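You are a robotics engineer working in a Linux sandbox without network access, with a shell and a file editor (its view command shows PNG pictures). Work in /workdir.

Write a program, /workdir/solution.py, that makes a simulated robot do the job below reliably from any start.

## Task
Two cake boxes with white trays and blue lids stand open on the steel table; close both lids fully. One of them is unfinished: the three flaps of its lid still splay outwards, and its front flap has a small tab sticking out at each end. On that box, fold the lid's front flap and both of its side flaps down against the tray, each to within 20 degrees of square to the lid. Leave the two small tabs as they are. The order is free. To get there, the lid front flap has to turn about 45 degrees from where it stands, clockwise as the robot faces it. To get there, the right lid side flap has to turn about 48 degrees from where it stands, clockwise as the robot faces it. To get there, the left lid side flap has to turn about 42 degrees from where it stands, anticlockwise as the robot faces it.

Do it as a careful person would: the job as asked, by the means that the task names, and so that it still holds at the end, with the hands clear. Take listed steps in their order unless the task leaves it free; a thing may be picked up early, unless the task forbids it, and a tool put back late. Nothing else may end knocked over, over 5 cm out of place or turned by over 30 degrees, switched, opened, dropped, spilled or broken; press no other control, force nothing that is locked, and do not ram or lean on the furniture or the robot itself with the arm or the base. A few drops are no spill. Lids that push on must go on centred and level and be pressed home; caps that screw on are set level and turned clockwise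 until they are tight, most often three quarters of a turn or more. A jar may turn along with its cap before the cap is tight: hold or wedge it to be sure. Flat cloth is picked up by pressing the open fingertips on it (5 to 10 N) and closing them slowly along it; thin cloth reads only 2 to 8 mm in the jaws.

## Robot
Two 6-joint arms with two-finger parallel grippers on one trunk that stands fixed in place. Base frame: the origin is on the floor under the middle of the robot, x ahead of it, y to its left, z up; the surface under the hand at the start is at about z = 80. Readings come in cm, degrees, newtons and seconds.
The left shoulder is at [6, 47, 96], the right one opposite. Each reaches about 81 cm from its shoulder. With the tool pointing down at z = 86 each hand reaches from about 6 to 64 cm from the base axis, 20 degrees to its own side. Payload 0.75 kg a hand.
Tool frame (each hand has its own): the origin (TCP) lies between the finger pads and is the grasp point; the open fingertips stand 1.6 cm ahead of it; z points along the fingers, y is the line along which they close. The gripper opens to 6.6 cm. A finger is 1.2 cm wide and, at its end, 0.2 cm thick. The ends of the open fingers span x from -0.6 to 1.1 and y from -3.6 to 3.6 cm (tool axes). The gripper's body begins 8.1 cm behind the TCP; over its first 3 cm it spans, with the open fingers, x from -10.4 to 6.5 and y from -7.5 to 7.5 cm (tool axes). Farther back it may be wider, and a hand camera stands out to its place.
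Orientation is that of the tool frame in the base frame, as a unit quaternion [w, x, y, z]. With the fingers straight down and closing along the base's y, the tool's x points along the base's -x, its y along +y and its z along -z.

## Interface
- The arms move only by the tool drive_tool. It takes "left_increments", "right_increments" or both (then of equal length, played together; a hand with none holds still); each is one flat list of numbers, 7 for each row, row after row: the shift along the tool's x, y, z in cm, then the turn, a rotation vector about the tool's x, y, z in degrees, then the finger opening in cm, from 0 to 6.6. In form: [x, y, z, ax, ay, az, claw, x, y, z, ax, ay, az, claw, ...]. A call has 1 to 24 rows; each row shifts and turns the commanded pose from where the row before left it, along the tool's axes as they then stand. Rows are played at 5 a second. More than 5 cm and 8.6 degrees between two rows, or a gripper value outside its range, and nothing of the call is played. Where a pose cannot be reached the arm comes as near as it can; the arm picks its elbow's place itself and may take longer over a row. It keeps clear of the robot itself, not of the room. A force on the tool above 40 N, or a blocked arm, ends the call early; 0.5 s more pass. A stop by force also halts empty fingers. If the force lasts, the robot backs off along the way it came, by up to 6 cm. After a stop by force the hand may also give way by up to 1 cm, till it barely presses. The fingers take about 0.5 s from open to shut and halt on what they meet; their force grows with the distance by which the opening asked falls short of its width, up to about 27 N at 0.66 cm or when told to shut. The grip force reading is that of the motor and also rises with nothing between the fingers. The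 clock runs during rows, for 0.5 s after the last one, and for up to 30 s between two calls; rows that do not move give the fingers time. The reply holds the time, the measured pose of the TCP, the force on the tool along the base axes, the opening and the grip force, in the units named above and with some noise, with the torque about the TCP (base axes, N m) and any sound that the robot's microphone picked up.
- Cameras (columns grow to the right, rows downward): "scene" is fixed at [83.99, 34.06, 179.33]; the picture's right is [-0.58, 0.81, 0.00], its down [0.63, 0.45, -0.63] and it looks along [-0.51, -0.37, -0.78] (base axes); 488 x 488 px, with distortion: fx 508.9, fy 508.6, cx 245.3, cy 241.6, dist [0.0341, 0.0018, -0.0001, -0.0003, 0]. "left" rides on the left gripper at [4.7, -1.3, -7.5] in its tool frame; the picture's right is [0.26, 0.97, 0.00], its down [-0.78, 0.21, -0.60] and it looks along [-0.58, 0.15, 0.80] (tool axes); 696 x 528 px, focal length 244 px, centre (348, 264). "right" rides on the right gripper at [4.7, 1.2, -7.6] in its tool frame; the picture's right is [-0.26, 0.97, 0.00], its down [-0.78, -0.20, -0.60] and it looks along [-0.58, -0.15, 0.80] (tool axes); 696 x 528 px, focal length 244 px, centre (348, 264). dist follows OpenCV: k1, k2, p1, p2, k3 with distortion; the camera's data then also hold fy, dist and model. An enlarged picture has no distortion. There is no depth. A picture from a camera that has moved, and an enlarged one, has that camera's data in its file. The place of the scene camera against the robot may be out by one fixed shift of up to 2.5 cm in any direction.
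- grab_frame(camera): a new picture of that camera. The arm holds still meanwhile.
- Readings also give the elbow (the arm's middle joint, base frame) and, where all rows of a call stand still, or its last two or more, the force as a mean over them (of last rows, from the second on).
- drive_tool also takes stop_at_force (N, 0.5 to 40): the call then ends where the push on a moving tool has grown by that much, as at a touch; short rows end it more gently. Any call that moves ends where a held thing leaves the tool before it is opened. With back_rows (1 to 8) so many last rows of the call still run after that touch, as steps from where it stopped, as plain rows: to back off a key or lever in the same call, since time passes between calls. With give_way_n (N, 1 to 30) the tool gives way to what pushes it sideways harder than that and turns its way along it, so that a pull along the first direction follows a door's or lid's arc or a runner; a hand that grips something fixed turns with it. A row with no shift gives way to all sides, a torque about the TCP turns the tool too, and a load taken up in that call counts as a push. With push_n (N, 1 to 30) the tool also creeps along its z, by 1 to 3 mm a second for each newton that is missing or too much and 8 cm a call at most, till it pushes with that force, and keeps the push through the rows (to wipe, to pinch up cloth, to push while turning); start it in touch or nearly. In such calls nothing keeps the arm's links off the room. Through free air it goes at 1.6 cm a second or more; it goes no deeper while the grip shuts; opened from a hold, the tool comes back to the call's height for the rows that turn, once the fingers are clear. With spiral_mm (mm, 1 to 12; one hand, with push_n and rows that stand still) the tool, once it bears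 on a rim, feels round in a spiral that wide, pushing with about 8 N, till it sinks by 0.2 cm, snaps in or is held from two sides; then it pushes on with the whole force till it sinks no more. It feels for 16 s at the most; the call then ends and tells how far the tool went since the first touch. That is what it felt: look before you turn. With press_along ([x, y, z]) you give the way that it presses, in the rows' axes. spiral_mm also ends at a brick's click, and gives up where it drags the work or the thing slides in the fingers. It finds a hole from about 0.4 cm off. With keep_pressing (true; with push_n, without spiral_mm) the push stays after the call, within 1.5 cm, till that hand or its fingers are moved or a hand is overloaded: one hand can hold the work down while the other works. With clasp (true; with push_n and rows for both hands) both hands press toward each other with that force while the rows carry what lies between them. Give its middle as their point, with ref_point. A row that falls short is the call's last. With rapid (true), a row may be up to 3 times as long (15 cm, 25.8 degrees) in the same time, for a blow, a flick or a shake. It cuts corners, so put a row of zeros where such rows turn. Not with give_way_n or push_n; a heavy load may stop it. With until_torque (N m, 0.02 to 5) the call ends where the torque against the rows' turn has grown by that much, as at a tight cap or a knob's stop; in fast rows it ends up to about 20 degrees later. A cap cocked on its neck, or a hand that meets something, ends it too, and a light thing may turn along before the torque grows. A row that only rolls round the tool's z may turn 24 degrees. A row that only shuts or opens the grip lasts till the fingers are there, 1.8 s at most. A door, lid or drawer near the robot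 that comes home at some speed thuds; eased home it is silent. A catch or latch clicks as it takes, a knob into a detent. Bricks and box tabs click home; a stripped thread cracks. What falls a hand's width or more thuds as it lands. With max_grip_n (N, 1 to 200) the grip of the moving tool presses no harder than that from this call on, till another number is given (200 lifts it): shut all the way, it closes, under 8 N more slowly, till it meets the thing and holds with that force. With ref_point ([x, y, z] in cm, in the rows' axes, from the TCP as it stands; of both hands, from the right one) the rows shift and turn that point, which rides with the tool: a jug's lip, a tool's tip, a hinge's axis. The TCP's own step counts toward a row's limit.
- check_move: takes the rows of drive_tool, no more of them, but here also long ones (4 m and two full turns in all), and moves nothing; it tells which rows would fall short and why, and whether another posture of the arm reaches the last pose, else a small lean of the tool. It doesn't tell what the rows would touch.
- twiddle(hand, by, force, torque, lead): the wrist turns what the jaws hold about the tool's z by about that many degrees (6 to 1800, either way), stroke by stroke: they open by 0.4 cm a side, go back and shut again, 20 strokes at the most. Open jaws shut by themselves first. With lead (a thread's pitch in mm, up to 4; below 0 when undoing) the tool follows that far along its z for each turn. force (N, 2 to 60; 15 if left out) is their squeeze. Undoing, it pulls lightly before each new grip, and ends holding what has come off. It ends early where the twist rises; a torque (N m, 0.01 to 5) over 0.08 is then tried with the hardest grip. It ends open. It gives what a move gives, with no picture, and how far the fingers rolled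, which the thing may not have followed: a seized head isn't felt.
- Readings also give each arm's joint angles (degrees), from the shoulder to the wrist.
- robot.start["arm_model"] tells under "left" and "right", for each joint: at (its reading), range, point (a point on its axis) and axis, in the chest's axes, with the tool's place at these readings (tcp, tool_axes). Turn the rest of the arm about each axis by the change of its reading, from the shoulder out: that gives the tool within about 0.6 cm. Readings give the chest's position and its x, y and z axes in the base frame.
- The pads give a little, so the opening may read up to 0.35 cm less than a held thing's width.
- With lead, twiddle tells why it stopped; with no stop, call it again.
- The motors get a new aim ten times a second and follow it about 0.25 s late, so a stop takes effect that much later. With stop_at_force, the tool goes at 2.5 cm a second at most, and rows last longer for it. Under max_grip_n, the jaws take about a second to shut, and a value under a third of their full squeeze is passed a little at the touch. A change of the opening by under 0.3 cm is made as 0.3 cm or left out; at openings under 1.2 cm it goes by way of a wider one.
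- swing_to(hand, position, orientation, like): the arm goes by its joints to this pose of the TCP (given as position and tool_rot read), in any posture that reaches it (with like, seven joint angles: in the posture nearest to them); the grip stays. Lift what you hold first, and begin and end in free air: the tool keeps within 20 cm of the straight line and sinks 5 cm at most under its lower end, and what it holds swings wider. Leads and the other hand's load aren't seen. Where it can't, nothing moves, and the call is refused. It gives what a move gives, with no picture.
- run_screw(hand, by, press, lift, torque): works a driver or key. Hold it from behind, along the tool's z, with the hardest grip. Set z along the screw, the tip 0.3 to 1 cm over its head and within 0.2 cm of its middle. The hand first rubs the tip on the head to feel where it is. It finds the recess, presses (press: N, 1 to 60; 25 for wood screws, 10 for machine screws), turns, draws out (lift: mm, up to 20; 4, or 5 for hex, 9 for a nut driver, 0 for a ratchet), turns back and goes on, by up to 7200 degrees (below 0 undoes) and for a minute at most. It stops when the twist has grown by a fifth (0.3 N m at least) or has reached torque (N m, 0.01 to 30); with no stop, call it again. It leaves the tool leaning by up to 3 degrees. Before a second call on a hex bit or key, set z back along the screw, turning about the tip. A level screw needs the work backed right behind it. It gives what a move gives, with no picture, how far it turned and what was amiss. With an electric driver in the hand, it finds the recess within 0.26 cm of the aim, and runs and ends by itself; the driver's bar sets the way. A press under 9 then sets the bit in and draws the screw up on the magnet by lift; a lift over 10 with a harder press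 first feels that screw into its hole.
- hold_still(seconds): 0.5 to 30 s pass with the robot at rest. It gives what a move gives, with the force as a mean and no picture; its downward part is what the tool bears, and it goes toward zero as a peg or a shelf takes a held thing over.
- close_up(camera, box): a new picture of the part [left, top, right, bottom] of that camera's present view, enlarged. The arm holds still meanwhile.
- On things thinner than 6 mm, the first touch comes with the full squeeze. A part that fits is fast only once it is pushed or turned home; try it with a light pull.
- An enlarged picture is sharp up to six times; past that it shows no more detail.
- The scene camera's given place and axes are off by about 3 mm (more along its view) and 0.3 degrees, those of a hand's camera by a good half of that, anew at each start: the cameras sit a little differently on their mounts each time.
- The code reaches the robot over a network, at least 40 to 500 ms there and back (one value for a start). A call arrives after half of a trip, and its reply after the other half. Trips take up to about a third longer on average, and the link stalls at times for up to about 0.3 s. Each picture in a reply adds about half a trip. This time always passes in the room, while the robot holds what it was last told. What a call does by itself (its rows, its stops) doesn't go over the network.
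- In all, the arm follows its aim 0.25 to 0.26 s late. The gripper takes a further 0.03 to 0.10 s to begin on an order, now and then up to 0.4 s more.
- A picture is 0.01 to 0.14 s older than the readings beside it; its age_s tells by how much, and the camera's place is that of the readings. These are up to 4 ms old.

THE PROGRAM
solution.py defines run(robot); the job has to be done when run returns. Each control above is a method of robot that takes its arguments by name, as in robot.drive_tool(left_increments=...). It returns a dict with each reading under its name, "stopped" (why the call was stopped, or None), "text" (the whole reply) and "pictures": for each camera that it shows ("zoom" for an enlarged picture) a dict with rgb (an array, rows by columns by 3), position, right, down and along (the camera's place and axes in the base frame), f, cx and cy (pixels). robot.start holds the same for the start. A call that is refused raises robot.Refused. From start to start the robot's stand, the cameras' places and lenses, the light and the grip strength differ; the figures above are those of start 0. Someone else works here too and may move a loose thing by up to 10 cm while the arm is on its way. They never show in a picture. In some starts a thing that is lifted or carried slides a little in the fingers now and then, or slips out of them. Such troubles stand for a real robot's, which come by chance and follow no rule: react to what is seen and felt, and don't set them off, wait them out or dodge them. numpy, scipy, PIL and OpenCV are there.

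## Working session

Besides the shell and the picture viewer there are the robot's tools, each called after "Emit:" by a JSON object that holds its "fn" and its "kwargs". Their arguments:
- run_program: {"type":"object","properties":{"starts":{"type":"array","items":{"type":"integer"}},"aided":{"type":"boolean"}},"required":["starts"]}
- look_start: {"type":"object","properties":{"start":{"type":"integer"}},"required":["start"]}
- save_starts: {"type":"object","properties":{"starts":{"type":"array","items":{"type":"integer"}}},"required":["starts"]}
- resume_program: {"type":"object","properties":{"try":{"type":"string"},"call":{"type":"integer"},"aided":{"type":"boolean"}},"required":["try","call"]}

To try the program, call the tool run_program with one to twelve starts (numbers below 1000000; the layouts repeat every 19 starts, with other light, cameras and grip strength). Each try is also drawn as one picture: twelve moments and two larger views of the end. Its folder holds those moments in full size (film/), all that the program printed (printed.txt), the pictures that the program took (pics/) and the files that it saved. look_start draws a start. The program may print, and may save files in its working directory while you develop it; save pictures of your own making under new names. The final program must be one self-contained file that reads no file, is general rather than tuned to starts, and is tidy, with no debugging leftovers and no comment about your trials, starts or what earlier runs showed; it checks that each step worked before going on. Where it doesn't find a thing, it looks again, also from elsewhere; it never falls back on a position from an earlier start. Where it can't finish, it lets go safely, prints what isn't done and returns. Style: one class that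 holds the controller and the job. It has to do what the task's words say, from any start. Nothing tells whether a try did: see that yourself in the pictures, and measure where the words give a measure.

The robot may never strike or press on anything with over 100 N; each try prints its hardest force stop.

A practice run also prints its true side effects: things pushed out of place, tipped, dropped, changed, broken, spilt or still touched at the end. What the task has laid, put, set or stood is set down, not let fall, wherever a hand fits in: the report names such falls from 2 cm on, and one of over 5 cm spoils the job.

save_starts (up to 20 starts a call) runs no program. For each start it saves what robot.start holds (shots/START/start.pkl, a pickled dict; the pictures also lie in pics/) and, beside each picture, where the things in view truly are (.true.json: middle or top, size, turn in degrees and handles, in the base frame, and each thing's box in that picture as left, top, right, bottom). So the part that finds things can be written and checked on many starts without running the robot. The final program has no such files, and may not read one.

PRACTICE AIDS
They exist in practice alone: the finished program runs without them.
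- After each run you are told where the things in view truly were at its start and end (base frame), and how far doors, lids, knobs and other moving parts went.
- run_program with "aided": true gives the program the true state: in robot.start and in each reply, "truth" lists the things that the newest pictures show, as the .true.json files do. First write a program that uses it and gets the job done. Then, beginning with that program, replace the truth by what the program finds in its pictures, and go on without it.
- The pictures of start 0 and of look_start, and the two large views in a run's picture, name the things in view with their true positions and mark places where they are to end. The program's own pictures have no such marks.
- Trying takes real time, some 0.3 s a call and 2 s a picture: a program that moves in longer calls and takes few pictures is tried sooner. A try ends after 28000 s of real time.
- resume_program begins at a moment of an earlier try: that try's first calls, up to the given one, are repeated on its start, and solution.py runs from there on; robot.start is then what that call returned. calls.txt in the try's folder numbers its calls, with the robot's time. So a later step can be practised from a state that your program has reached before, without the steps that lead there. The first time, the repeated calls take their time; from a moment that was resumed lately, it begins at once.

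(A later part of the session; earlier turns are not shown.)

```bash
cd /workdir; cp dev/main.py solution.py; wc dev/main.py; sed -n 1,330p dev/main.py
```

```text
  916  6220 52236 dev/main.py
"""Shuts both cake boxes and folds down the three splayed lid flaps of the unfinished one.

A card model of each box is fitted to the blue outlines that the scene camera and the hand cameras see. The same fit
gives the scene camera's shift and the offsets of the arms' joints. Lids and flaps are stroked round their hinges with
shut fingertips; while one hand folds a flap, the other holds the light box down.

Lengths are in cm. Joints are in radians, all other angles in degrees.
"""
from itertools import product
from types import SimpleNamespace

import cv2
import numpy as np
from scipy.ndimage import gaussian_filter1d
from scipy.spatial.transform import Rotation

HANDS = ("left", "right")
CAMERAS = ("scene",) + HANDS
OTHER = {"left": "right", "right": "left"}
UP = np.array([0.0, 0.0, 1.0])

# The estimated state: seven values a box, the table's height, the scene camera's shift and each arm's joint offsets.
# A lid is shut at 0 degrees; a flap is square to its lid at 90.
KINDS = FINISHED, UNFINISHED = 0, 1
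X, Y, YAW, LID, FRONT, LEFT, RIGHT = range(7)
BOX = (slice(0, 7), slice(7, 14))
TABLE = 14
ERROR = {"scene": slice(15, 18), "left": slice(18, 24), "right": slice(24, 30)}
STATE_SIZE = 30

STEPS = {(FINISHED, LID): "shut the finished box's lid", (UNFINISHED, LID): "shut the unfinished box's lid",
         (UNFINISHED, LEFT): "fold the left side flap", (UNFINISHED, RIGHT): "fold the right side flap",
         (UNFINISHED, FRONT): "fold the front flap"}
TRIES_A_STEP = 4
# Degrees that a lid and a flap may fall short by: to be left alone, and to count as done.
SNUG, DONE = (2, 8), (4, 17)

# The box, and the raster on which its panels are drawn (along the hinge, away from the hinge).
TRAY_HALF, TRAY_HEIGHT = 9.8, 8.0
LID_HALF, LID_LENGTH, FLAP_DEPTH, TAB_REACH = 10.05, 19.9, 6.8, 16.65
RASTER_CORNER, RASTER_SIZE, RASTER_SCALE = np.array([-18, -1]), np.array([36, 23]), 20
NOTHING, PALE, BLUE = range(3)
OUTLINE_STEP, SPOT_STEP = 0.7, 1.5

# The arm, as balls (x, y, z, radius) in the tool's axes about the fingertips, which stand TIP ahead of the TCP.
TIP, FINGER_HALF = 1.5, 0.6
OPEN, SHUT = 6.6, 0.0
FINGER_BALLS = np.array([[0.25, 0.2, -0.3, 0.65], [0.25, 0.4, -1.3, 0.95], [0.25, 0.7, -2.5, 1.3],
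                         [0.25, 1.0, -3.8, 1.6], [0, 1.6, -5.2, 2.0], [0, 2.3, -6.7, 2.5]])
HAND_BALLS = np.array(
    [[0, 0, -0.3, 0.5], [0, 0, -1.5, 0.9], [0, 0, -3, 1.5], [0, 0, -4.7, 2.2], [0, 0, -6.7, 3.0], [4.7, 0, -10, 2.2],
     [-7, 0, -13, 2.8], [-10, 0, -12.5, 2.8], [-2, 0, -13, 3.2], [0, 0, -17, 3.2], [0, 0, -21.5, 3.5]]
    + [[x, y, -10.3, 2.0] for x in (-2.8, 0.7) for y in (-6, -3, 0, 3, 6)])


def unit(vectors):
    return vectors / (np.linalg.norm(vectors, axis=-1, keepdims=True) + 1e-12)


def turn(vectors):
    return Rotation.from_rotvec(vectors.reshape(-1, 3)).as_matrix().reshape(vectors.shape + (3,))


def turn_vector(matrices):
    return Rotation.from_matrix(matrices.reshape(-1, 3, 3)).as_rotvec().reshape(matrices.shape[:-1])


def cos_sin(degrees):
    return np.cos(np.radians(degrees)), np.sin(np.radians(degrees))


def grid(*values):
    return [column.ravel().astype(float) for column in np.meshgrid(*values)]


def sample(picture, pixels):
    """The picture's values at a table of pixel places."""
    return cv2.remap(picture, pixels.astype(np.float32), None, cv2.INTER_LINEAR, borderMode=cv2.BORDER_REPLICATE)


class BoxCloser:
    """The job, with the sight and the motion that it needs. A step that cannot go on raises RuntimeError."""

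    def __init__(self, robot):
        self.robot = robot
        self.readings = dict(robot.start)
        self.random = np.random.default_rng(0)
        self.arms = {hand: self.arm_model(hand) for hand in HANDS}
        self.prints = [self.draw_panels(kind) for kind in KINDS]
        self.outlines = [self.trace_outline(panels) for panels in self.prints]
        self.spots = [self.strew_spots(panels) for panels in self.prints]

        self.state = np.zeros(STATE_SIZE)
        self.boxes = self.state[:TABLE].reshape(2, 7)
        self.boxes[:, FRONT:] = [90, 90, 90], [90 - 45, 90 - 42, 90 - 48]
        self.state[TABLE] = 80
        self.spread = np.eye(STATE_SIZE)
        self.spread[ERROR["scene"], ERROR["scene"]] *= 1.5 ** 2
        for hand in HANDS:
            self.spread[ERROR[hand], ERROR[hand]] = self.joint_spread(hand, 0.9, 6, 3.5)
        self.placed = set()
        self.calibrated = set()
        self.tries = dict.fromkeys(STEPS, 0)

    # ---------------------------------------------------------------- the job

    def run(self):
        try:
            self.look(["scene"])
            self.survey(KINDS)
            while steps := self.open_steps():
                kind, part = step = steps[0]
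                self.tries[step] += 1
                try:
                    if part == LID:
                        self.shut_lid(kind)
                    else:
                        self.fold_flap(part)
                except (RuntimeError, self.robot.Refused) as trouble:
                    print(f"Broke off a try to {STEPS[step]}: {trouble}.")
                    self.withdraw()
                self.survey([kind])
        except (RuntimeError, self.robot.Refused) as trouble:
            print(f"Had to stop: {trouble}.")
            self.withdraw()
        undone = [name for step, name in STEPS.items() if not self.is_within(step, DONE)]
        print("Not done: " + "; ".join(undone) + "." if undone else "Both lids are shut and the flaps are folded.")

    def is_within(self, step, slack):
        kind, part = step
        angle = self.boxes[kind, part]
        return kind in self.placed and (angle < slack[0] if part == LID else angle > 90 - slack[1])

    def open_steps(self):
        """The steps that are left and can be taken now: flaps are folded against the tray, so only on a shut lid."""
        return [(kind, part) for (kind, part), tries in self.tries.items()
                if tries < TRIES_A_STEP and not self.is_within((kind, part), SNUG)
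                and (part == LID or self.is_within((kind, LID), DONE))]

    def shut_lid(self, kind):
        hand, path = self.plan_lid(kind)
        (_, *stroke, home, away), = self.approach(kind, {hand: path})
        self.drive(hand, stroke, 0.7)
        self.drive(hand, [home], 0.15)
        self.press_lid(hand, keep=False)
        self.lift_off(hand, away)

    def fold_flap(self, flap):
        hand, path, hold = self.plan_fold(flap)
        holder = OTHER[hand]
        (above, near, _), (_, beside, *stroke, home, out, away) = self.approach(UNFINISHED, {holder: hold, hand: path})
        self.drive(holder, [near], 1.5)
        self.press_lid(holder, keep=True)
        self.drive(hand, [beside], 1.5)
        self.settle(hand, beside)
        for joints in stroke:
            self.drive(hand, [joints], 0.6)
        self.drive(hand, [home], 0.15, free=False)
        self.drive(hand, [out, away], 1.2)
        self.lift_off(holder, above)

    def approach(self, kind, paths):
        """Brings the hands to where their paths begin, looks once more, and gives the paths as that look puts them."""
        for hand, path in paths.items():
            self.travel(hand, path[0], SHUT)
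            self.settle(hand, path[0])
        planned = self.state.copy()
        if kind not in self.look(["scene", *paths], angles_changed=False) or not self.calibrated >= set(paths):
            raise RuntimeError("the box is not where it was seen")
        if np.linalg.norm(self.corners(self.state, kind) - self.corners(planned, kind), axis=1).max() > 2.5:
            raise RuntimeError("the box has been moved")
        rot = turn(np.radians(self.boxes[kind, YAW] - planned[BOX[kind]][YAW]) * UP)
        moved = []
        for hand, path in paths.items():
            tips, tools, _, _ = self.forward(hand, path)
            tips = self.foot(self.state, kind) + (tips - self.foot(planned, kind)) @ rot.T
            moved.append(self.inverse(hand, tips, rot @ tools, path)[0])
        return moved

    def survey(self, kinds):
        """Takes the hands clear and looks, from other places if need be, until these boxes are seen."""
        for detour, spot in ((0, (45, 22)), (25, (52, 8)), (-25, (38, 30)), (10, (42, 0)), (-10, (58, 20))):
            for hand in reversed(HANDS):
                self.go_to_view(hand, kinds, detour, spot)
            if self.look(CAMERAS) >= set(kinds) and self.placed == set(KINDS):
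                return
        raise RuntimeError("a box is nowhere to be seen")

    def go_to_view(self, hand, kinds, detour, spot):
        """Points a hand's camera at the nearest of these boxes or, while a box is missing, at a spot of the table."""
        side = 1 if hand == "left" else -1
        if self.placed == set(KINDS):
            kind = min(kinds if UNFINISHED in kinds else KINDS, key=lambda k: -side * self.boxes[k, Y])
            corners = self.corners(self.state, kind)
            target, yaw = (corners.min(0) + corners.max(0)) / 2 + 2 * UP, self.boxes[kind, YAW]
        else:
            target, yaw = np.array([spot[0], side * spot[1], self.state[TABLE] + 16]), 0
        try:
            self.travel(hand, self.plan_view(hand, target, yaw - side * 50 + detour), OPEN)
        except RuntimeError as trouble:
            print(f"The {hand} hand looks from where it is: {trouble}.")

    # ---------------------------------------------------------------- the box model

    @staticmethod
    def draw_panels(kind):
        """Rasters of the outer faces: lid, front, left and right flap, then the back, front, left and right wall."""
        along, away = np.meshgrid(*((np.arange(size * RASTER_SCALE) + 0.5) / RASTER_SCALE + corner
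                                    for size, corner in zip(RASTER_SIZE, RASTER_CORNER)))
        along = np.abs(along)

        def card(half, depth):
            return (along < half) & (away > 0) & (away < depth)

        def scalloped(depth):
            radius = LID_HALF / 14
            bulge = np.sqrt(np.maximum(0, radius ** 2 - (along % (2 * radius) - radius) ** 2))
            return np.where((along < LID_HALF) & (away < depth - radius + bulge), PALE, BLUE)

        front = card(LID_HALF, FLAP_DEPTH)
        if kind == UNFINISHED:
            front |= np.hypot(np.maximum(0, along - 14), np.maximum(0, np.abs(away - 3.5) - 2.5)) < 0.8
            front |= np.hypot(along - TAB_REACH + 1.75, away - 3.45) < 1.75
        front &= np.hypot(along, away - FLAP_DEPTH) > 1.1
        side = card(LID_LENGTH / 2 - 0.2, FLAP_DEPTH) * np.where(np.abs(away - 0.42) < 0.13, PALE, BLUE)
        wall = card(TRAY_HALF, TRAY_HEIGHT)
        return np.array([card(LID_HALF, LID_LENGTH) * scalloped(2.14), front * scalloped(1.43), side, side,
                         wall * BLUE, wall * PALE, wall * PALE, wall * PALE], np.uint8)

    @staticmethod
    def trace_outline(panels):
        """Points round the blue areas; a row holds the panel, the place on it and the way into the blue."""
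        rows, step = [], round(OUTLINE_STEP * RASTER_SCALE)
        for panel, raster in enumerate(panels):
            blue = (raster == BLUE).astype(np.uint8)
            slope = np.stack(np.gradient(cv2.GaussianBlur(blue.astype(np.float32), (0, 0), 2))[::-1], -1)
            for contour in cv2.findContours(blue, cv2.RETR_LIST, cv2.CHAIN_APPROX_NONE)[0]:
                cells = contour[step // 2::step, 0]
                inward = unit(slope[cells[:, 1], cells[:, 0]])
                places = (cells + 0.5 - 0.5 * inward) / RASTER_SCALE + RASTER_CORNER
                rows.append(np.c_[np.full(len(cells), panel), places, inward])
        return np.concatenate(rows)

    @staticmethod
    def strew_spots(panels):
        """Points all over the blue areas; a row holds the panel and the place on it."""
        step = round(SPOT_STEP * RASTER_SCALE)
        panel, away, along = np.nonzero(panels[:, ::step, ::step] == BLUE)
        return np.c_[panel, np.c_[along, away] * SPOT_STEP + RASTER_CORNER]

    @staticmethod
    def foot(state, kind):
        return np.r_[state[BOX[kind]][[X, Y]], state[TABLE]]

    def frames(self, state, kind):
        """For each panel: the middle of its hinge, the ways along and away from the hinge, and the outward normal."""
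        box, foot = state[BOX[kind]], self.foot(state, kind)
        c, s = cos_sin(box[YAW])
        back, left = np.array([c, s, 0]), np.array([-s, c, 0])
        hinge = foot + TRAY_HALF * back + TRAY_HEIGHT * UP
        c, s = cos_sin(box[LID])
        ahead, top = -c * back + s * UP, s * back + c * UP
        frames = [[hinge, left, ahead, top]]
        for angle, out, along, reach in zip(box[FRONT:], (ahead, left, -left), (left, ahead, ahead),
                                            (LID_LENGTH / 2, LID_HALF, LID_HALF)):
            c, s = cos_sin(angle)
            frames.append([hinge + LID_LENGTH / 2 * ahead + reach * out, along, c * out - s * top, s * out + c * top])
        for out, along in ((back, left), (-back, left), (left, back), (-left, back)):
            frames.append([foot + TRAY_HALF * out, along, UP, out])
        return np.array(frames)

    @staticmethod
    def panel_sizes(kind):
        front = TAB_REACH if kind == UNFINISHED else LID_HALF
        return np.array([[LID_HALF, LID_LENGTH], [front, FLAP_DEPTH]] + 2 * [[LID_LENGTH / 2, FLAP_DEPTH]]
                        + 4 * [[TRAY_HALF, TRAY_HEIGHT]])

    def corners(self, state, kind):
        frames, sizes = self.frames(state, kind), self.panel_sizes(kind)
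        return np.concatenate([frames[:, 0] + a * sizes[:, :1] * frames[:, 1] + b * sizes[:, 1:] * frames[:, 2]
                               for a in (-1, 1) for b in (0, 1)])

    def box_distance(self, state, kind, points):
        nearest = np.full(points.shape[:-1], np.inf)
        for frame, (half, depth) in zip(self.frames(state, kind), self.panel_sizes(kind)):
            local = (points - frame[0]) @ frame[1:].T
            gap = local - np.clip(local, [-half, 0, 0], [half, depth, 0])
            nearest = np.minimum(nearest, np.linalg.norm(gap, axis=-1))
        return nearest

    def places(self, state, kind, outline, shift=0):
        frames, local = self.frames(state, kind)[outline[:, 0].astype(int)], outline[:, 1:3] + shift
        return frames[:, 0] + local[:, :1] * frames[:, 1] + local[:, 1:] * frames[:, 2]

    @staticmethod
    def altered(state, kind, parts, values):
        state = state.copy()
        state[BOX[kind]][parts] = values
        return state

    # ---------------------------------------------------------------- pictures

    def take_picture(self, camera):
        if camera in HANDS:
            return self.call(self.robot.grab_frame, camera=camera)["pictures"][camera]
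        whole = self.make_view(camera, self.robot.start["pictures"][camera])
        size = np.array(whole.rgb.shape[1::-1])
        low, high = 0 * size, size
        if self.placed == set(KINDS):
            corners = np.concatenate([self.corners(self.state, kind) for kind in KINDS])
            pixels = self.project(whole, self.state[ERROR[camera]], corners)
            low, high = np.clip(pixels.min(0) - 40, 0, size - 100), np.clip(pixels.max(0) + 40, 100, size)
        return self.call(self.robot.close_up, camera=camera, box=np.r_[low, high].tolist())["pictures"]["zoom"]

    def make_view(self, camera, picture):
        """A picture made ready for fitting. A hand camera's place is kept in the axes of its tool."""
        rgb = cv2.GaussianBlur(picture["rgb"].astype(np.float32), (0, 0), 0.7)
        view = SimpleNamespace(
            camera=camera, rgb=rgb, blueness=np.log(rgb[..., 2] + 15) - 1.3 * np.log(rgb[..., 0] + 15), blurred={},
            focal=picture["f"], centre=np.array([picture["cx"], picture["cy"]]), eye=np.array(picture["position"]),
            axes=np.array([picture["right"], picture["down"], picture["along"]]))
        if camera in HANDS:
            tip, tool = self.read_pose(camera)
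            view.joints, view.eye, view.axes = self.read_joints(camera), (view.eye - tip) @ tool, view.axes @ tool
        view.free = self.free_of_robot(view)
        view.glare = np.clip((np.minimum(rgb[..., 2], 2 * rgb[..., 2] - rgb[..., 0]) - 190) / 30, 0, 1)
        view.tint = view.free * np.clip(np.log(rgb + 15) @ np.float32([-10, 5, 5]) - 1.5, -1, 1)
        return view

    def free_of_robot(self, view):
```

```bash
cd /workdir; sed -n 330,640p dev/main.py
```

```text
    def free_of_robot(self, view):
        """1 where the picture shows the room, 0 where the robot may be in the way, and at the border."""
        balls = []
        for hand in HANDS:
            joints, margin = self.posture(hand), 1.5 * (hand != view.camera)
            tip, tool, _, _ = self.forward(hand, joints)
            for side in (-1, 1):
                local = (FINGER_BALLS[:, :3] + [0, self.arms[hand].opening / 2, 0]) * [1, side, 1]
                balls.append(np.c_[tip + local @ tool.T, FINGER_BALLS[:, 3] + margin])
            if hand != view.camera:
                centres, radii = self.balls(hand, joints)
                balls.append(np.c_[centres, radii + margin])
        balls = np.concatenate(balls)
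        rows, columns = np.mgrid[:view.rgb.shape[0]:4, :view.rgb.shape[1]:4]
        eye, rays = self.rays(view, self.state, np.stack([columns, rows], -1) + 1.5)
        offsets = balls[:, :3] - eye
        along = rays @ offsets.T
        covered = ((along > 0) & (np.sum(offsets ** 2, 1) - along ** 2 < balls[:, 3] ** 2)).any(-1)
        free = cv2.resize((~covered).astype(np.float32), view.rgb.shape[1::-1])
        free[[0, -1]] = free[:, [0, -1]] = 0
        return free

    def camera_pose(self, view, error):
        if view.camera == "scene":
            return view.eye + error, view.axes
        tip, tool, _, _ = self.forward(view.camera, view.joints + np.radians(error))
        return tip + tool @ view.eye, view.axes @ tool.swapaxes(-1, -2)

    def project(self, view, error, points):
        eye, axes = self.camera_pose(view, error)
        seen = (points - eye[..., None, :]) @ axes.swapaxes(-1, -2)
        return view.centre + view.focal * seen[..., :2] / np.maximum(seen[..., 2:], 1)

    def rays(self, view, state, pixels):
        eye, axes = self.camera_pose(view, state[ERROR[view.camera]])
        return eye, unit((pixels - view.centre) / view.focal @ axes[:2] + axes[2])

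    def blue_panel(self, view, state, kinds, pixels):
        """For each pixel, the number of the panel whose blue it should show, or -1."""
        eye, rays = self.rays(view, state, pixels)
        nearest, owner = np.full(pixels.shape[:-1], np.inf), np.full(pixels.shape[:-1], -1)
        for kind in kinds:
            for panel, (frame, raster) in enumerate(zip(self.frames(state, kind), self.prints[kind])):
                start, way = frame[1:] @ (eye - frame[0]), rays @ frame[1:].T
                far = -start[2] / (way[..., 2] + 1e-12)
                cells = (start[:2] + far[..., None] * way[..., :2] - RASTER_CORNER) * RASTER_SCALE
                cells = np.clip(cells, 0, RASTER_SIZE * RASTER_SCALE - 1).astype(int)
                colour = raster[cells[..., 1], cells[..., 0]]
                hit = (colour != NOTHING) & (far > 0) & (far < nearest)
                nearest[hit] = far[hit]
                owner[hit] = np.where((colour[hit] == BLUE) & (start[2] > 0), 8 * kind + panel, -1)
        return owner

    def edges(self, view, state, kind, kinds):
        """The points of a box's outline at which the picture should change to blue, with normals into the blue."""
        outline = self.outlines[kind]
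        shifts = (0, 0.05 * outline[:, 3:], 0.05 * outline[:, :2:-1] * [1, -1])
        points = np.array([self.places(state, kind, outline, shift) for shift in shifts])
        pixels, inside, beside = self.project(view, state[ERROR[view.camera]], points)
        normals = unit(beside - pixels)[:, ::-1] * [1, -1]
        normals *= np.sign(np.sum(normals * (inside - pixels), 1, keepdims=True))
        owner = self.blue_panel(view, state, kinds, pixels + np.array([0.3, 2.5, -0.7, -2.5])[:, None, None] * normals)
        keep = (owner[0] == 8 * kind + outline[:, 0]) & (owner[1] >= 0) & (owner[2:] < 0).all(0)
        weights = np.minimum(1, np.linalg.norm(beside - pixels, axis=1) / 0.05 * OUTLINE_STEP / 8)
        return SimpleNamespace(outline=outline[keep], points=points[0, keep], pixels=pixels[keep],
                               normals=normals[keep], weights=weights[keep])

    def faces(self, view, state, kind, kinds):
        """The points of a box's blue areas that should be in sight, with the number of pixels that each stands for."""
        spots = self.spots[kind]
        points = np.array([self.places(state, kind, spots, shift) for shift in np.r_[[[0, 0]], SPOT_STEP * np.eye(2)]])
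        pixels = self.project(view, state[ERROR[view.camera]], points)
        keep = self.blue_panel(view, state, kinds, pixels[0]) == 8 * kind + spots[:, 0]
        areas = np.abs(np.linalg.det((pixels[1:] - pixels[0]).swapaxes(0, 1)))
        return SimpleNamespace(points=points[0, keep], areas=areas[keep])

    @staticmethod
    def coverage(view, faces, pixels):
        """How far the picture is blue on these faces, for each row of pixel places."""
        return sample(view.tint, pixels) @ faces.areas / 200 if len(faces.areas) else np.zeros(len(pixels))

    @staticmethod
    def agreement(view, edges, pixels, reach):
        """How well the picture bears out these edges, to about reach pixels, for each row of pixel places."""
        if not len(edges.outline):
            return np.zeros(len(pixels))
        if reach not in view.blurred:
            view.blurred[reach] = cv2.GaussianBlur(view.blueness, (0, 0), reach / 2)
        inside, outside = (sample(view.blurred[reach], pixels + step * edges.normals) for step in (reach, -reach))
        owed = 0.33 * (1 - sample(view.glare, pixels + reach * edges.normals))
        return (sample(view.free, pixels) * (np.clip((inside - outside) / 0.18, 0, 1) - owed)) @ edges.weights

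    @staticmethod
    def find_edges(view, edges, reach):
        """How far along its normal each edge is found, whether it is found, and whether it is in sight at all."""
        steps = np.arange(-reach - 3, reach + 3.1, 0.5)
        probes = edges.pixels[:, None] + steps[:, None] * edges.normals[:, None]
        contrast = 6 * gaussian_filter1d(sample(view.blueness, probes), 2, order=1)
        appeal = np.minimum(contrast, 0.3 + 0.2 * contrast) * (1 - 0.4 * (steps / steps[-1]) ** 2)
        rows, best = np.arange(len(probes)), 6 + np.argmax(appeal[:, 6:-6], 1)
        near = best[:, None] + np.arange(-4, 5)
        change = np.sum(np.gradient(sample(view.rgb, probes), axis=1) ** 2, -1)[rows[:, None], near] ** 2 + 1e-9
        glaring = sample(view.glare, edges.pixels[:, None] + 2 * edges.normals[:, None])[:, 0] > 0.5
        in_sight = (sample(view.free, probes).min(1) > 0.5) & ((contrast[rows, best] > 0.08) | ~glaring)
        return np.sum(change * steps[near], 1) / change.sum(1), in_sight & (contrast[rows, best] > 0.08), in_sight

    # ---------------------------------------------------------------- estimating the state

    def look(self, cameras, angles_changed=True):
        """Takes pictures and brings the state up to date. Gives the boxes that the pictures confirm."""
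        views = [self.make_view(camera, self.take_picture(camera)) for camera in cameras]
        fit = self.fit(views, self.state, self.placed, set(), angles_changed)
        for view in views:
            if lost := set(KINDS) - fit.kinds | fit.doubted:
                trial = self.fit(views, self.search(view, fit.start, lost), set(KINDS), lost | fit.fresh, True)
                fit = trial if trial.merit > fit.merit + 10 else fit
        found = fit.kinds - fit.refuted - (fit.fresh - fit.confirmed)
        if found != fit.kinds or len(fit.views) < len(views):
            fit = self.fit(fit.views, fit.start, found, fit.fresh, angles_changed or bool(fit.fresh))
        for kind in set(KINDS) - found:
            fit.state[BOX[kind]] = self.boxes[kind]
        self.state[:], self.spread, self.placed = fit.state, fit.spread, found
        self.calibrated |= {view.camera for view in fit.views}
        return fit.confirmed

    def fit(self, views, start, kinds, fresh, angles_changed):
        """Fits these boxes and the cameras' errors to the views. Nothing is known beforehand of the fresh boxes."""
        spread = self.loosened(views, fresh, angles_changed)
        prior = np.linalg.inv(spread)
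        state, fit = start, self.refine([], start, start, prior, kinds)
        if angles_changed:
            steady = [view for view in views if view.camera == "scene" or view.camera in self.calibrated]
            state = self.sweep_angles(steady, state, kinds - fresh, 5)
        mean = state
        for count, view in enumerate(views, 1):
            guesses = self.guess_offsets(view, state, spread, kinds) if view.camera in HANDS else [state]
            fits = [self.refine(views[:count], guess, mean, prior, kinds) for guess in guesses]
            fit = max(fits, key=lambda one: one.merit)
            state = fit.state
        if angles_changed:
            state = self.sweep_angles(fit.views, state, kinds, 3)
            swept = self.refine(views, state, np.r_[state[:TABLE], mean[TABLE:]], prior, kinds)
            fit = max(fit, swept, key=lambda one: one.merit)
        fit.start, fit.kinds, fit.fresh = start, set(kinds), fresh
        return fit

    def loosened(self, views, fresh, angles_changed):
        """The state's covariance, with what may have changed since the last look added."""
        spread = self.spread.copy()
        for kind in KINDS:
            doubt = np.r_[1, 1, 2, [6] * 4] if angles_changed else np.r_[0.4, 0.4, 1, [1] * 4]
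            doubt[:LID] *= 10 if kind in fresh else 1
            doubt[FRONT:] *= kind == UNFINISHED
            spread[BOX[kind], BOX[kind]] += np.diag(doubt ** 2)
        for hand in {view.camera for view in views} & set(HANDS):
            spread[ERROR[hand], ERROR[hand]] += self.joint_spread(hand, 0.35, 0.6, 2)
        return spread

    def sweep_angles(self, views, state, kinds, reach):
        """Tries each hinge that has been worked on through its whole range. One that no view shows stays as it is."""
        for kind, part in STEPS:
            if kind in kinds and self.tries[kind, part]:
                angles = np.r_[state[BOX[kind]][part], np.arange(0, 91, 3) if part == LID else np.arange(30, 91, 4)]
                scores = -0.04 * np.abs(angles - angles[0])
                for (i, angle), view in product(enumerate(angles), views):
                    edges = self.edges(view, self.altered(state, kind, part, angle), kind, kinds)
                    scores[i] += self.agreement(view, edges, edges.pixels[None], reach)[0]
                state = self.altered(state, kind, part, angles[np.argmax(scores)])
        return state

    def guess_offsets(self, view, state, spread, kinds):
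        """A few states whose joint offsets, drawn as widely as they are in doubt, lay the model on a hand's picture."""
        where = ERROR[view.camera]
        outlines = [self.edges(view, state, kind, kinds) for kind in kinds]

        def best_near(centre, width, count, reach):
            errors = centre + width * self.random.multivariate_normal(np.zeros(6), spread[where, where], count)
            scores = np.zeros(count)
            for edges in outlines:
                scores += self.agreement(view, edges, self.project(view, errors, edges.points), reach)
            return errors[np.argmax(scores)]

        guesses = [state]
        for _ in range(2 if view.camera in self.calibrated else 6):
            guesses.append(state.copy())
            guesses[-1][where] = best_near(best_near(state[where], 1.7, 1500, 9), 0.3, 700, 4)
        return guesses

    def refine(self, views, state, mean, prior, kinds):
        """Draws the model onto the edges nearby, by robust Gauss-Newton steps, and judges the outcome."""
        for reach in (10, 7, 5, 3, 2):
            slope, gap, weight, due, met = self.measure(views, state, kinds, reach)
            step = np.zeros(STATE_SIZE)
            for scale in (reach / 2, reach / 3, reach / 4):
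                trust = weight / (1 + ((gap - slope @ step) / max(scale, 0.7)) ** 2) ** 2
                information = slope.T @ (trust[:, None] * slope) + prior
                step = np.linalg.solve(information, slope.T @ (trust * gap) + prior @ (mean - state))
            state = state + step
        return SimpleNamespace(
            state=state, spread=np.linalg.inv(information), due=due, met=met,
            merit=met.sum() - 0.5 * due.sum() - 0.5 * (state - mean) @ prior @ (state - mean),
            views=[view for i, view in enumerate(views) if met[:, i].sum() > max(20, 0.62 * due[:, i].sum())],
            confirmed={kind for kind in kinds if met[kind].sum() > max(40, 0.62 * due[kind].sum())},
            doubted={kind for kind in kinds if np.any(met[kind] < 0.62 * due[kind] - 10)},
            refuted={kind for kind in kinds if met[kind].sum() < 0.5 * due[kind].sum() - 10})

    def measure(self, views, state, kinds, reach):
        """Slopes, gaps and weights of the edges found; and, by box and view, how many are due and how many met."""
        slopes, gaps, weights = [np.zeros((0, STATE_SIZE))], [[]], [[]]
        due, met = np.zeros((2, len(KINDS), len(views)))
        for kind, (i, view) in product(kinds, enumerate(views)):
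            edges, where = self.edges(view, state, kind, kinds), ERROR[view.camera]
            if not len(edges.outline):
                continue
            gap, found, in_sight = self.find_edges(view, edges, reach)
            due[kind, i], met[kind, i] = in_sight.sum(), np.sum(found & (np.abs(gap) < 1.5))
            free = np.r_[BOX[kind], TABLE, where]
            nudged = state + 0.01 * np.eye(STATE_SIZE)[free]
            points = np.array([self.places(one, kind, edges.outline) for one in nudged])
            moves = self.project(view, nudged[:, where], points) - edges.pixels
            slope = np.zeros((len(gap), STATE_SIZE))
            slope[:, free] = np.sum(moves * edges.normals, -1).T / 0.01
            slopes.append(slope[found])
            gaps.append(gap[found])
            weights.append(edges.weights[found] / 4)
        return np.concatenate(slopes), np.concatenate(gaps), np.concatenate(weights), due, met

    def search(self, view, state, lost):
        """Looks all over the table for the lost boxes. Gives the state with their best places that do not overlap."""
        choices = [self.candidates(view, state, kind) if kind in lost else [(0, state[BOX[kind]][:FRONT])]
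                   for kind in KINDS]
        pair = max(product(*choices), key=lambda pair: pair[0][0] + pair[1][0] - 1000 * (
            np.linalg.norm(pair[0][1][:YAW] - pair[1][1][:YAW]) < 2 * TRAY_HALF))
        for kind, (_, pose) in zip(KINDS, pair):
            state = self.altered(state, kind, slice(FRONT), pose)
        return state

    def candidates(self, view, state, kind):
        """Merits and poses (place, turn and lid angle) of a box near its last place and at the likeliest others."""
        prior, found = np.linalg.inv(self.loosened([view], {kind}, True)), []
        poses = product((28, 46, 64), range(-36, 37, 18), range(-30, 31, 15), range(0, 91, 15))
        rough = np.vstack([self.boxes[kind, :FRONT], self.slide(view, state, kind, poses, 9, 6)])
        for _ in range(5):
            near = np.linalg.norm(rough[:, :YAW] - rough[0, :YAW], axis=1) < 12
            for pose in rough[near][np.unique(rough[near, LID], return_index=True)[1]]:
                poses = [pose + [0, 0, yaw, lid] for yaw, lid in product((-5, 0, 5), repeat=2)]
                guess = self.altered(state, kind, slice(FRONT), self.slide(view, state, kind, poses, 3, 3)[0])
                fit = self.refine([view], guess, guess, prior, {kind})
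                found.append((fit.merit, fit.state[BOX[kind]][:FRONT]))
            rough = rough[~near]
        return found

    def slide(self, view, state, kind, poses, span, reach):
        """Slides a box from each pose by up to span to where it fits best. Gives these poses, the best first."""
        shifts = np.stack(grid(np.linspace(-span, span, 13), np.linspace(-span, span, 13), [0]), 1)
        error, hits = state[ERROR[view.camera]], []
        for pose in poses:
            state = self.altered(state, kind, slice(FRONT), pose)
            edges, faces = self.edges(view, state, kind, [kind]), self.faces(view, state, kind, [kind])
            scores = (self.agreement(view, edges, self.project(view, error, edges.points + shifts[:, None]), reach)
                      + self.coverage(view, faces, self.project(view, error, faces.points + shifts[:, None])))
            hits.append([-scores.max(), *(pose + np.r_[shifts[np.argmax(scores)], 0])])
        return np.array(sorted(hits))[:, 1:]

    def joint_spread(self, hand, shift, tilt, most):
        """The covariance of joint offsets that shift and tilt the fingertips by about this much."""
        tip, _, points, axes = self.forward(hand, self.read_joints(hand))
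        effect = np.c_[np.radians(np.cross(axes, tip - points)) / shift, axes / tilt]
        return np.linalg.inv(effect @ effect.T + np.eye(6) / most ** 2)

    # ---------------------------------------------------------------- planning

    def plan_view(self, hand, target, bearing):
        heading, tilt, distance = grid(range(-60, 61, 15), [15, 25, 35, 45], [26, 30, 34])
        cost = (heading / 25) ** 2 + ((tilt - 35) / 15) ** 2 + ((distance - 34) / 8) ** 2
        directions = self.pointing(bearing + heading, tilt)
        tips = target - distance[:, None] * directions
        tools = self.tool_frames(hand, tips, directions, 0 * tilt)
        paths, _ = self.rank(hand, (tips + 5 * tools[..., 0])[:, None], tools, cost, shun=self.posture(OTHER[hand]))
        if not len(paths):
            raise RuntimeError("no place to look from is within reach")
        return paths[0, 0]

    def plan_lid(self, kind):
        """A hand and its path: above the lid, along the lid's arc, home, and away."""
        side, radius, tilt, swing = grid([-6, -3, 0, 3, 6], [14, 16], range(0, 51, 10), [-30, 0, 30])
        cost = (side / 8) ** 2 + (16 - radius) / 8 + ((tilt - 10) / 40) ** 2 + (swing / 60) ** 2
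        start = self.boxes[kind, LID]
        arc = [(angle, 0.3, 0) for angle in np.linspace(start, min(start, 6), int(start / 10) + 2)]
        states, tips = self.waypoints(kind, LID, side, radius, [(start, 4, 3), (start, 1.5, 0), *arc, (0, 0.5, 0), (0, 7, 0)])
        plans = []
        for hand in HANDS:
            tools = self.tools_from_above(hand, tips[:, -1], tilt, swing)
            paths, costs = self.rank(hand, tips, tools, cost, kind, states, self.posture(OTHER[hand]))
            plans += [(cost, hand, path) for cost, path in zip(costs, paths)]
        if not plans:
            raise RuntimeError("the lid is out of reach")
        return min(plans, key=lambda plan: plan[0])[1:]

    def plan_fold(self, flap):
        """The folding hand, its path, and the path of the hand that holds the box down meanwhile."""
        plans = []
        for hand in HANDS:
            folds, fold_costs = self.rank_folds(hand, flap)
            holds, hold_costs = self.rank_holds(OTHER[hand])
            for fold, fold_cost in zip(folds, fold_costs):
                room = self.arm_gap(*self.balls(OTHER[hand], holds), hand, fold[[0, 1, -3, -1]]).min((1, 2))
                costs = fold_cost + hold_costs + 2 * np.maximum(0, 3 - room)
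                plans += [(cost, hand, fold, hold) for cost, hold in zip(costs[room > 0.3], holds[room > 0.3])]
        if not plans:
            raise RuntimeError("the hands cannot reach the flap and hold the box together")
```

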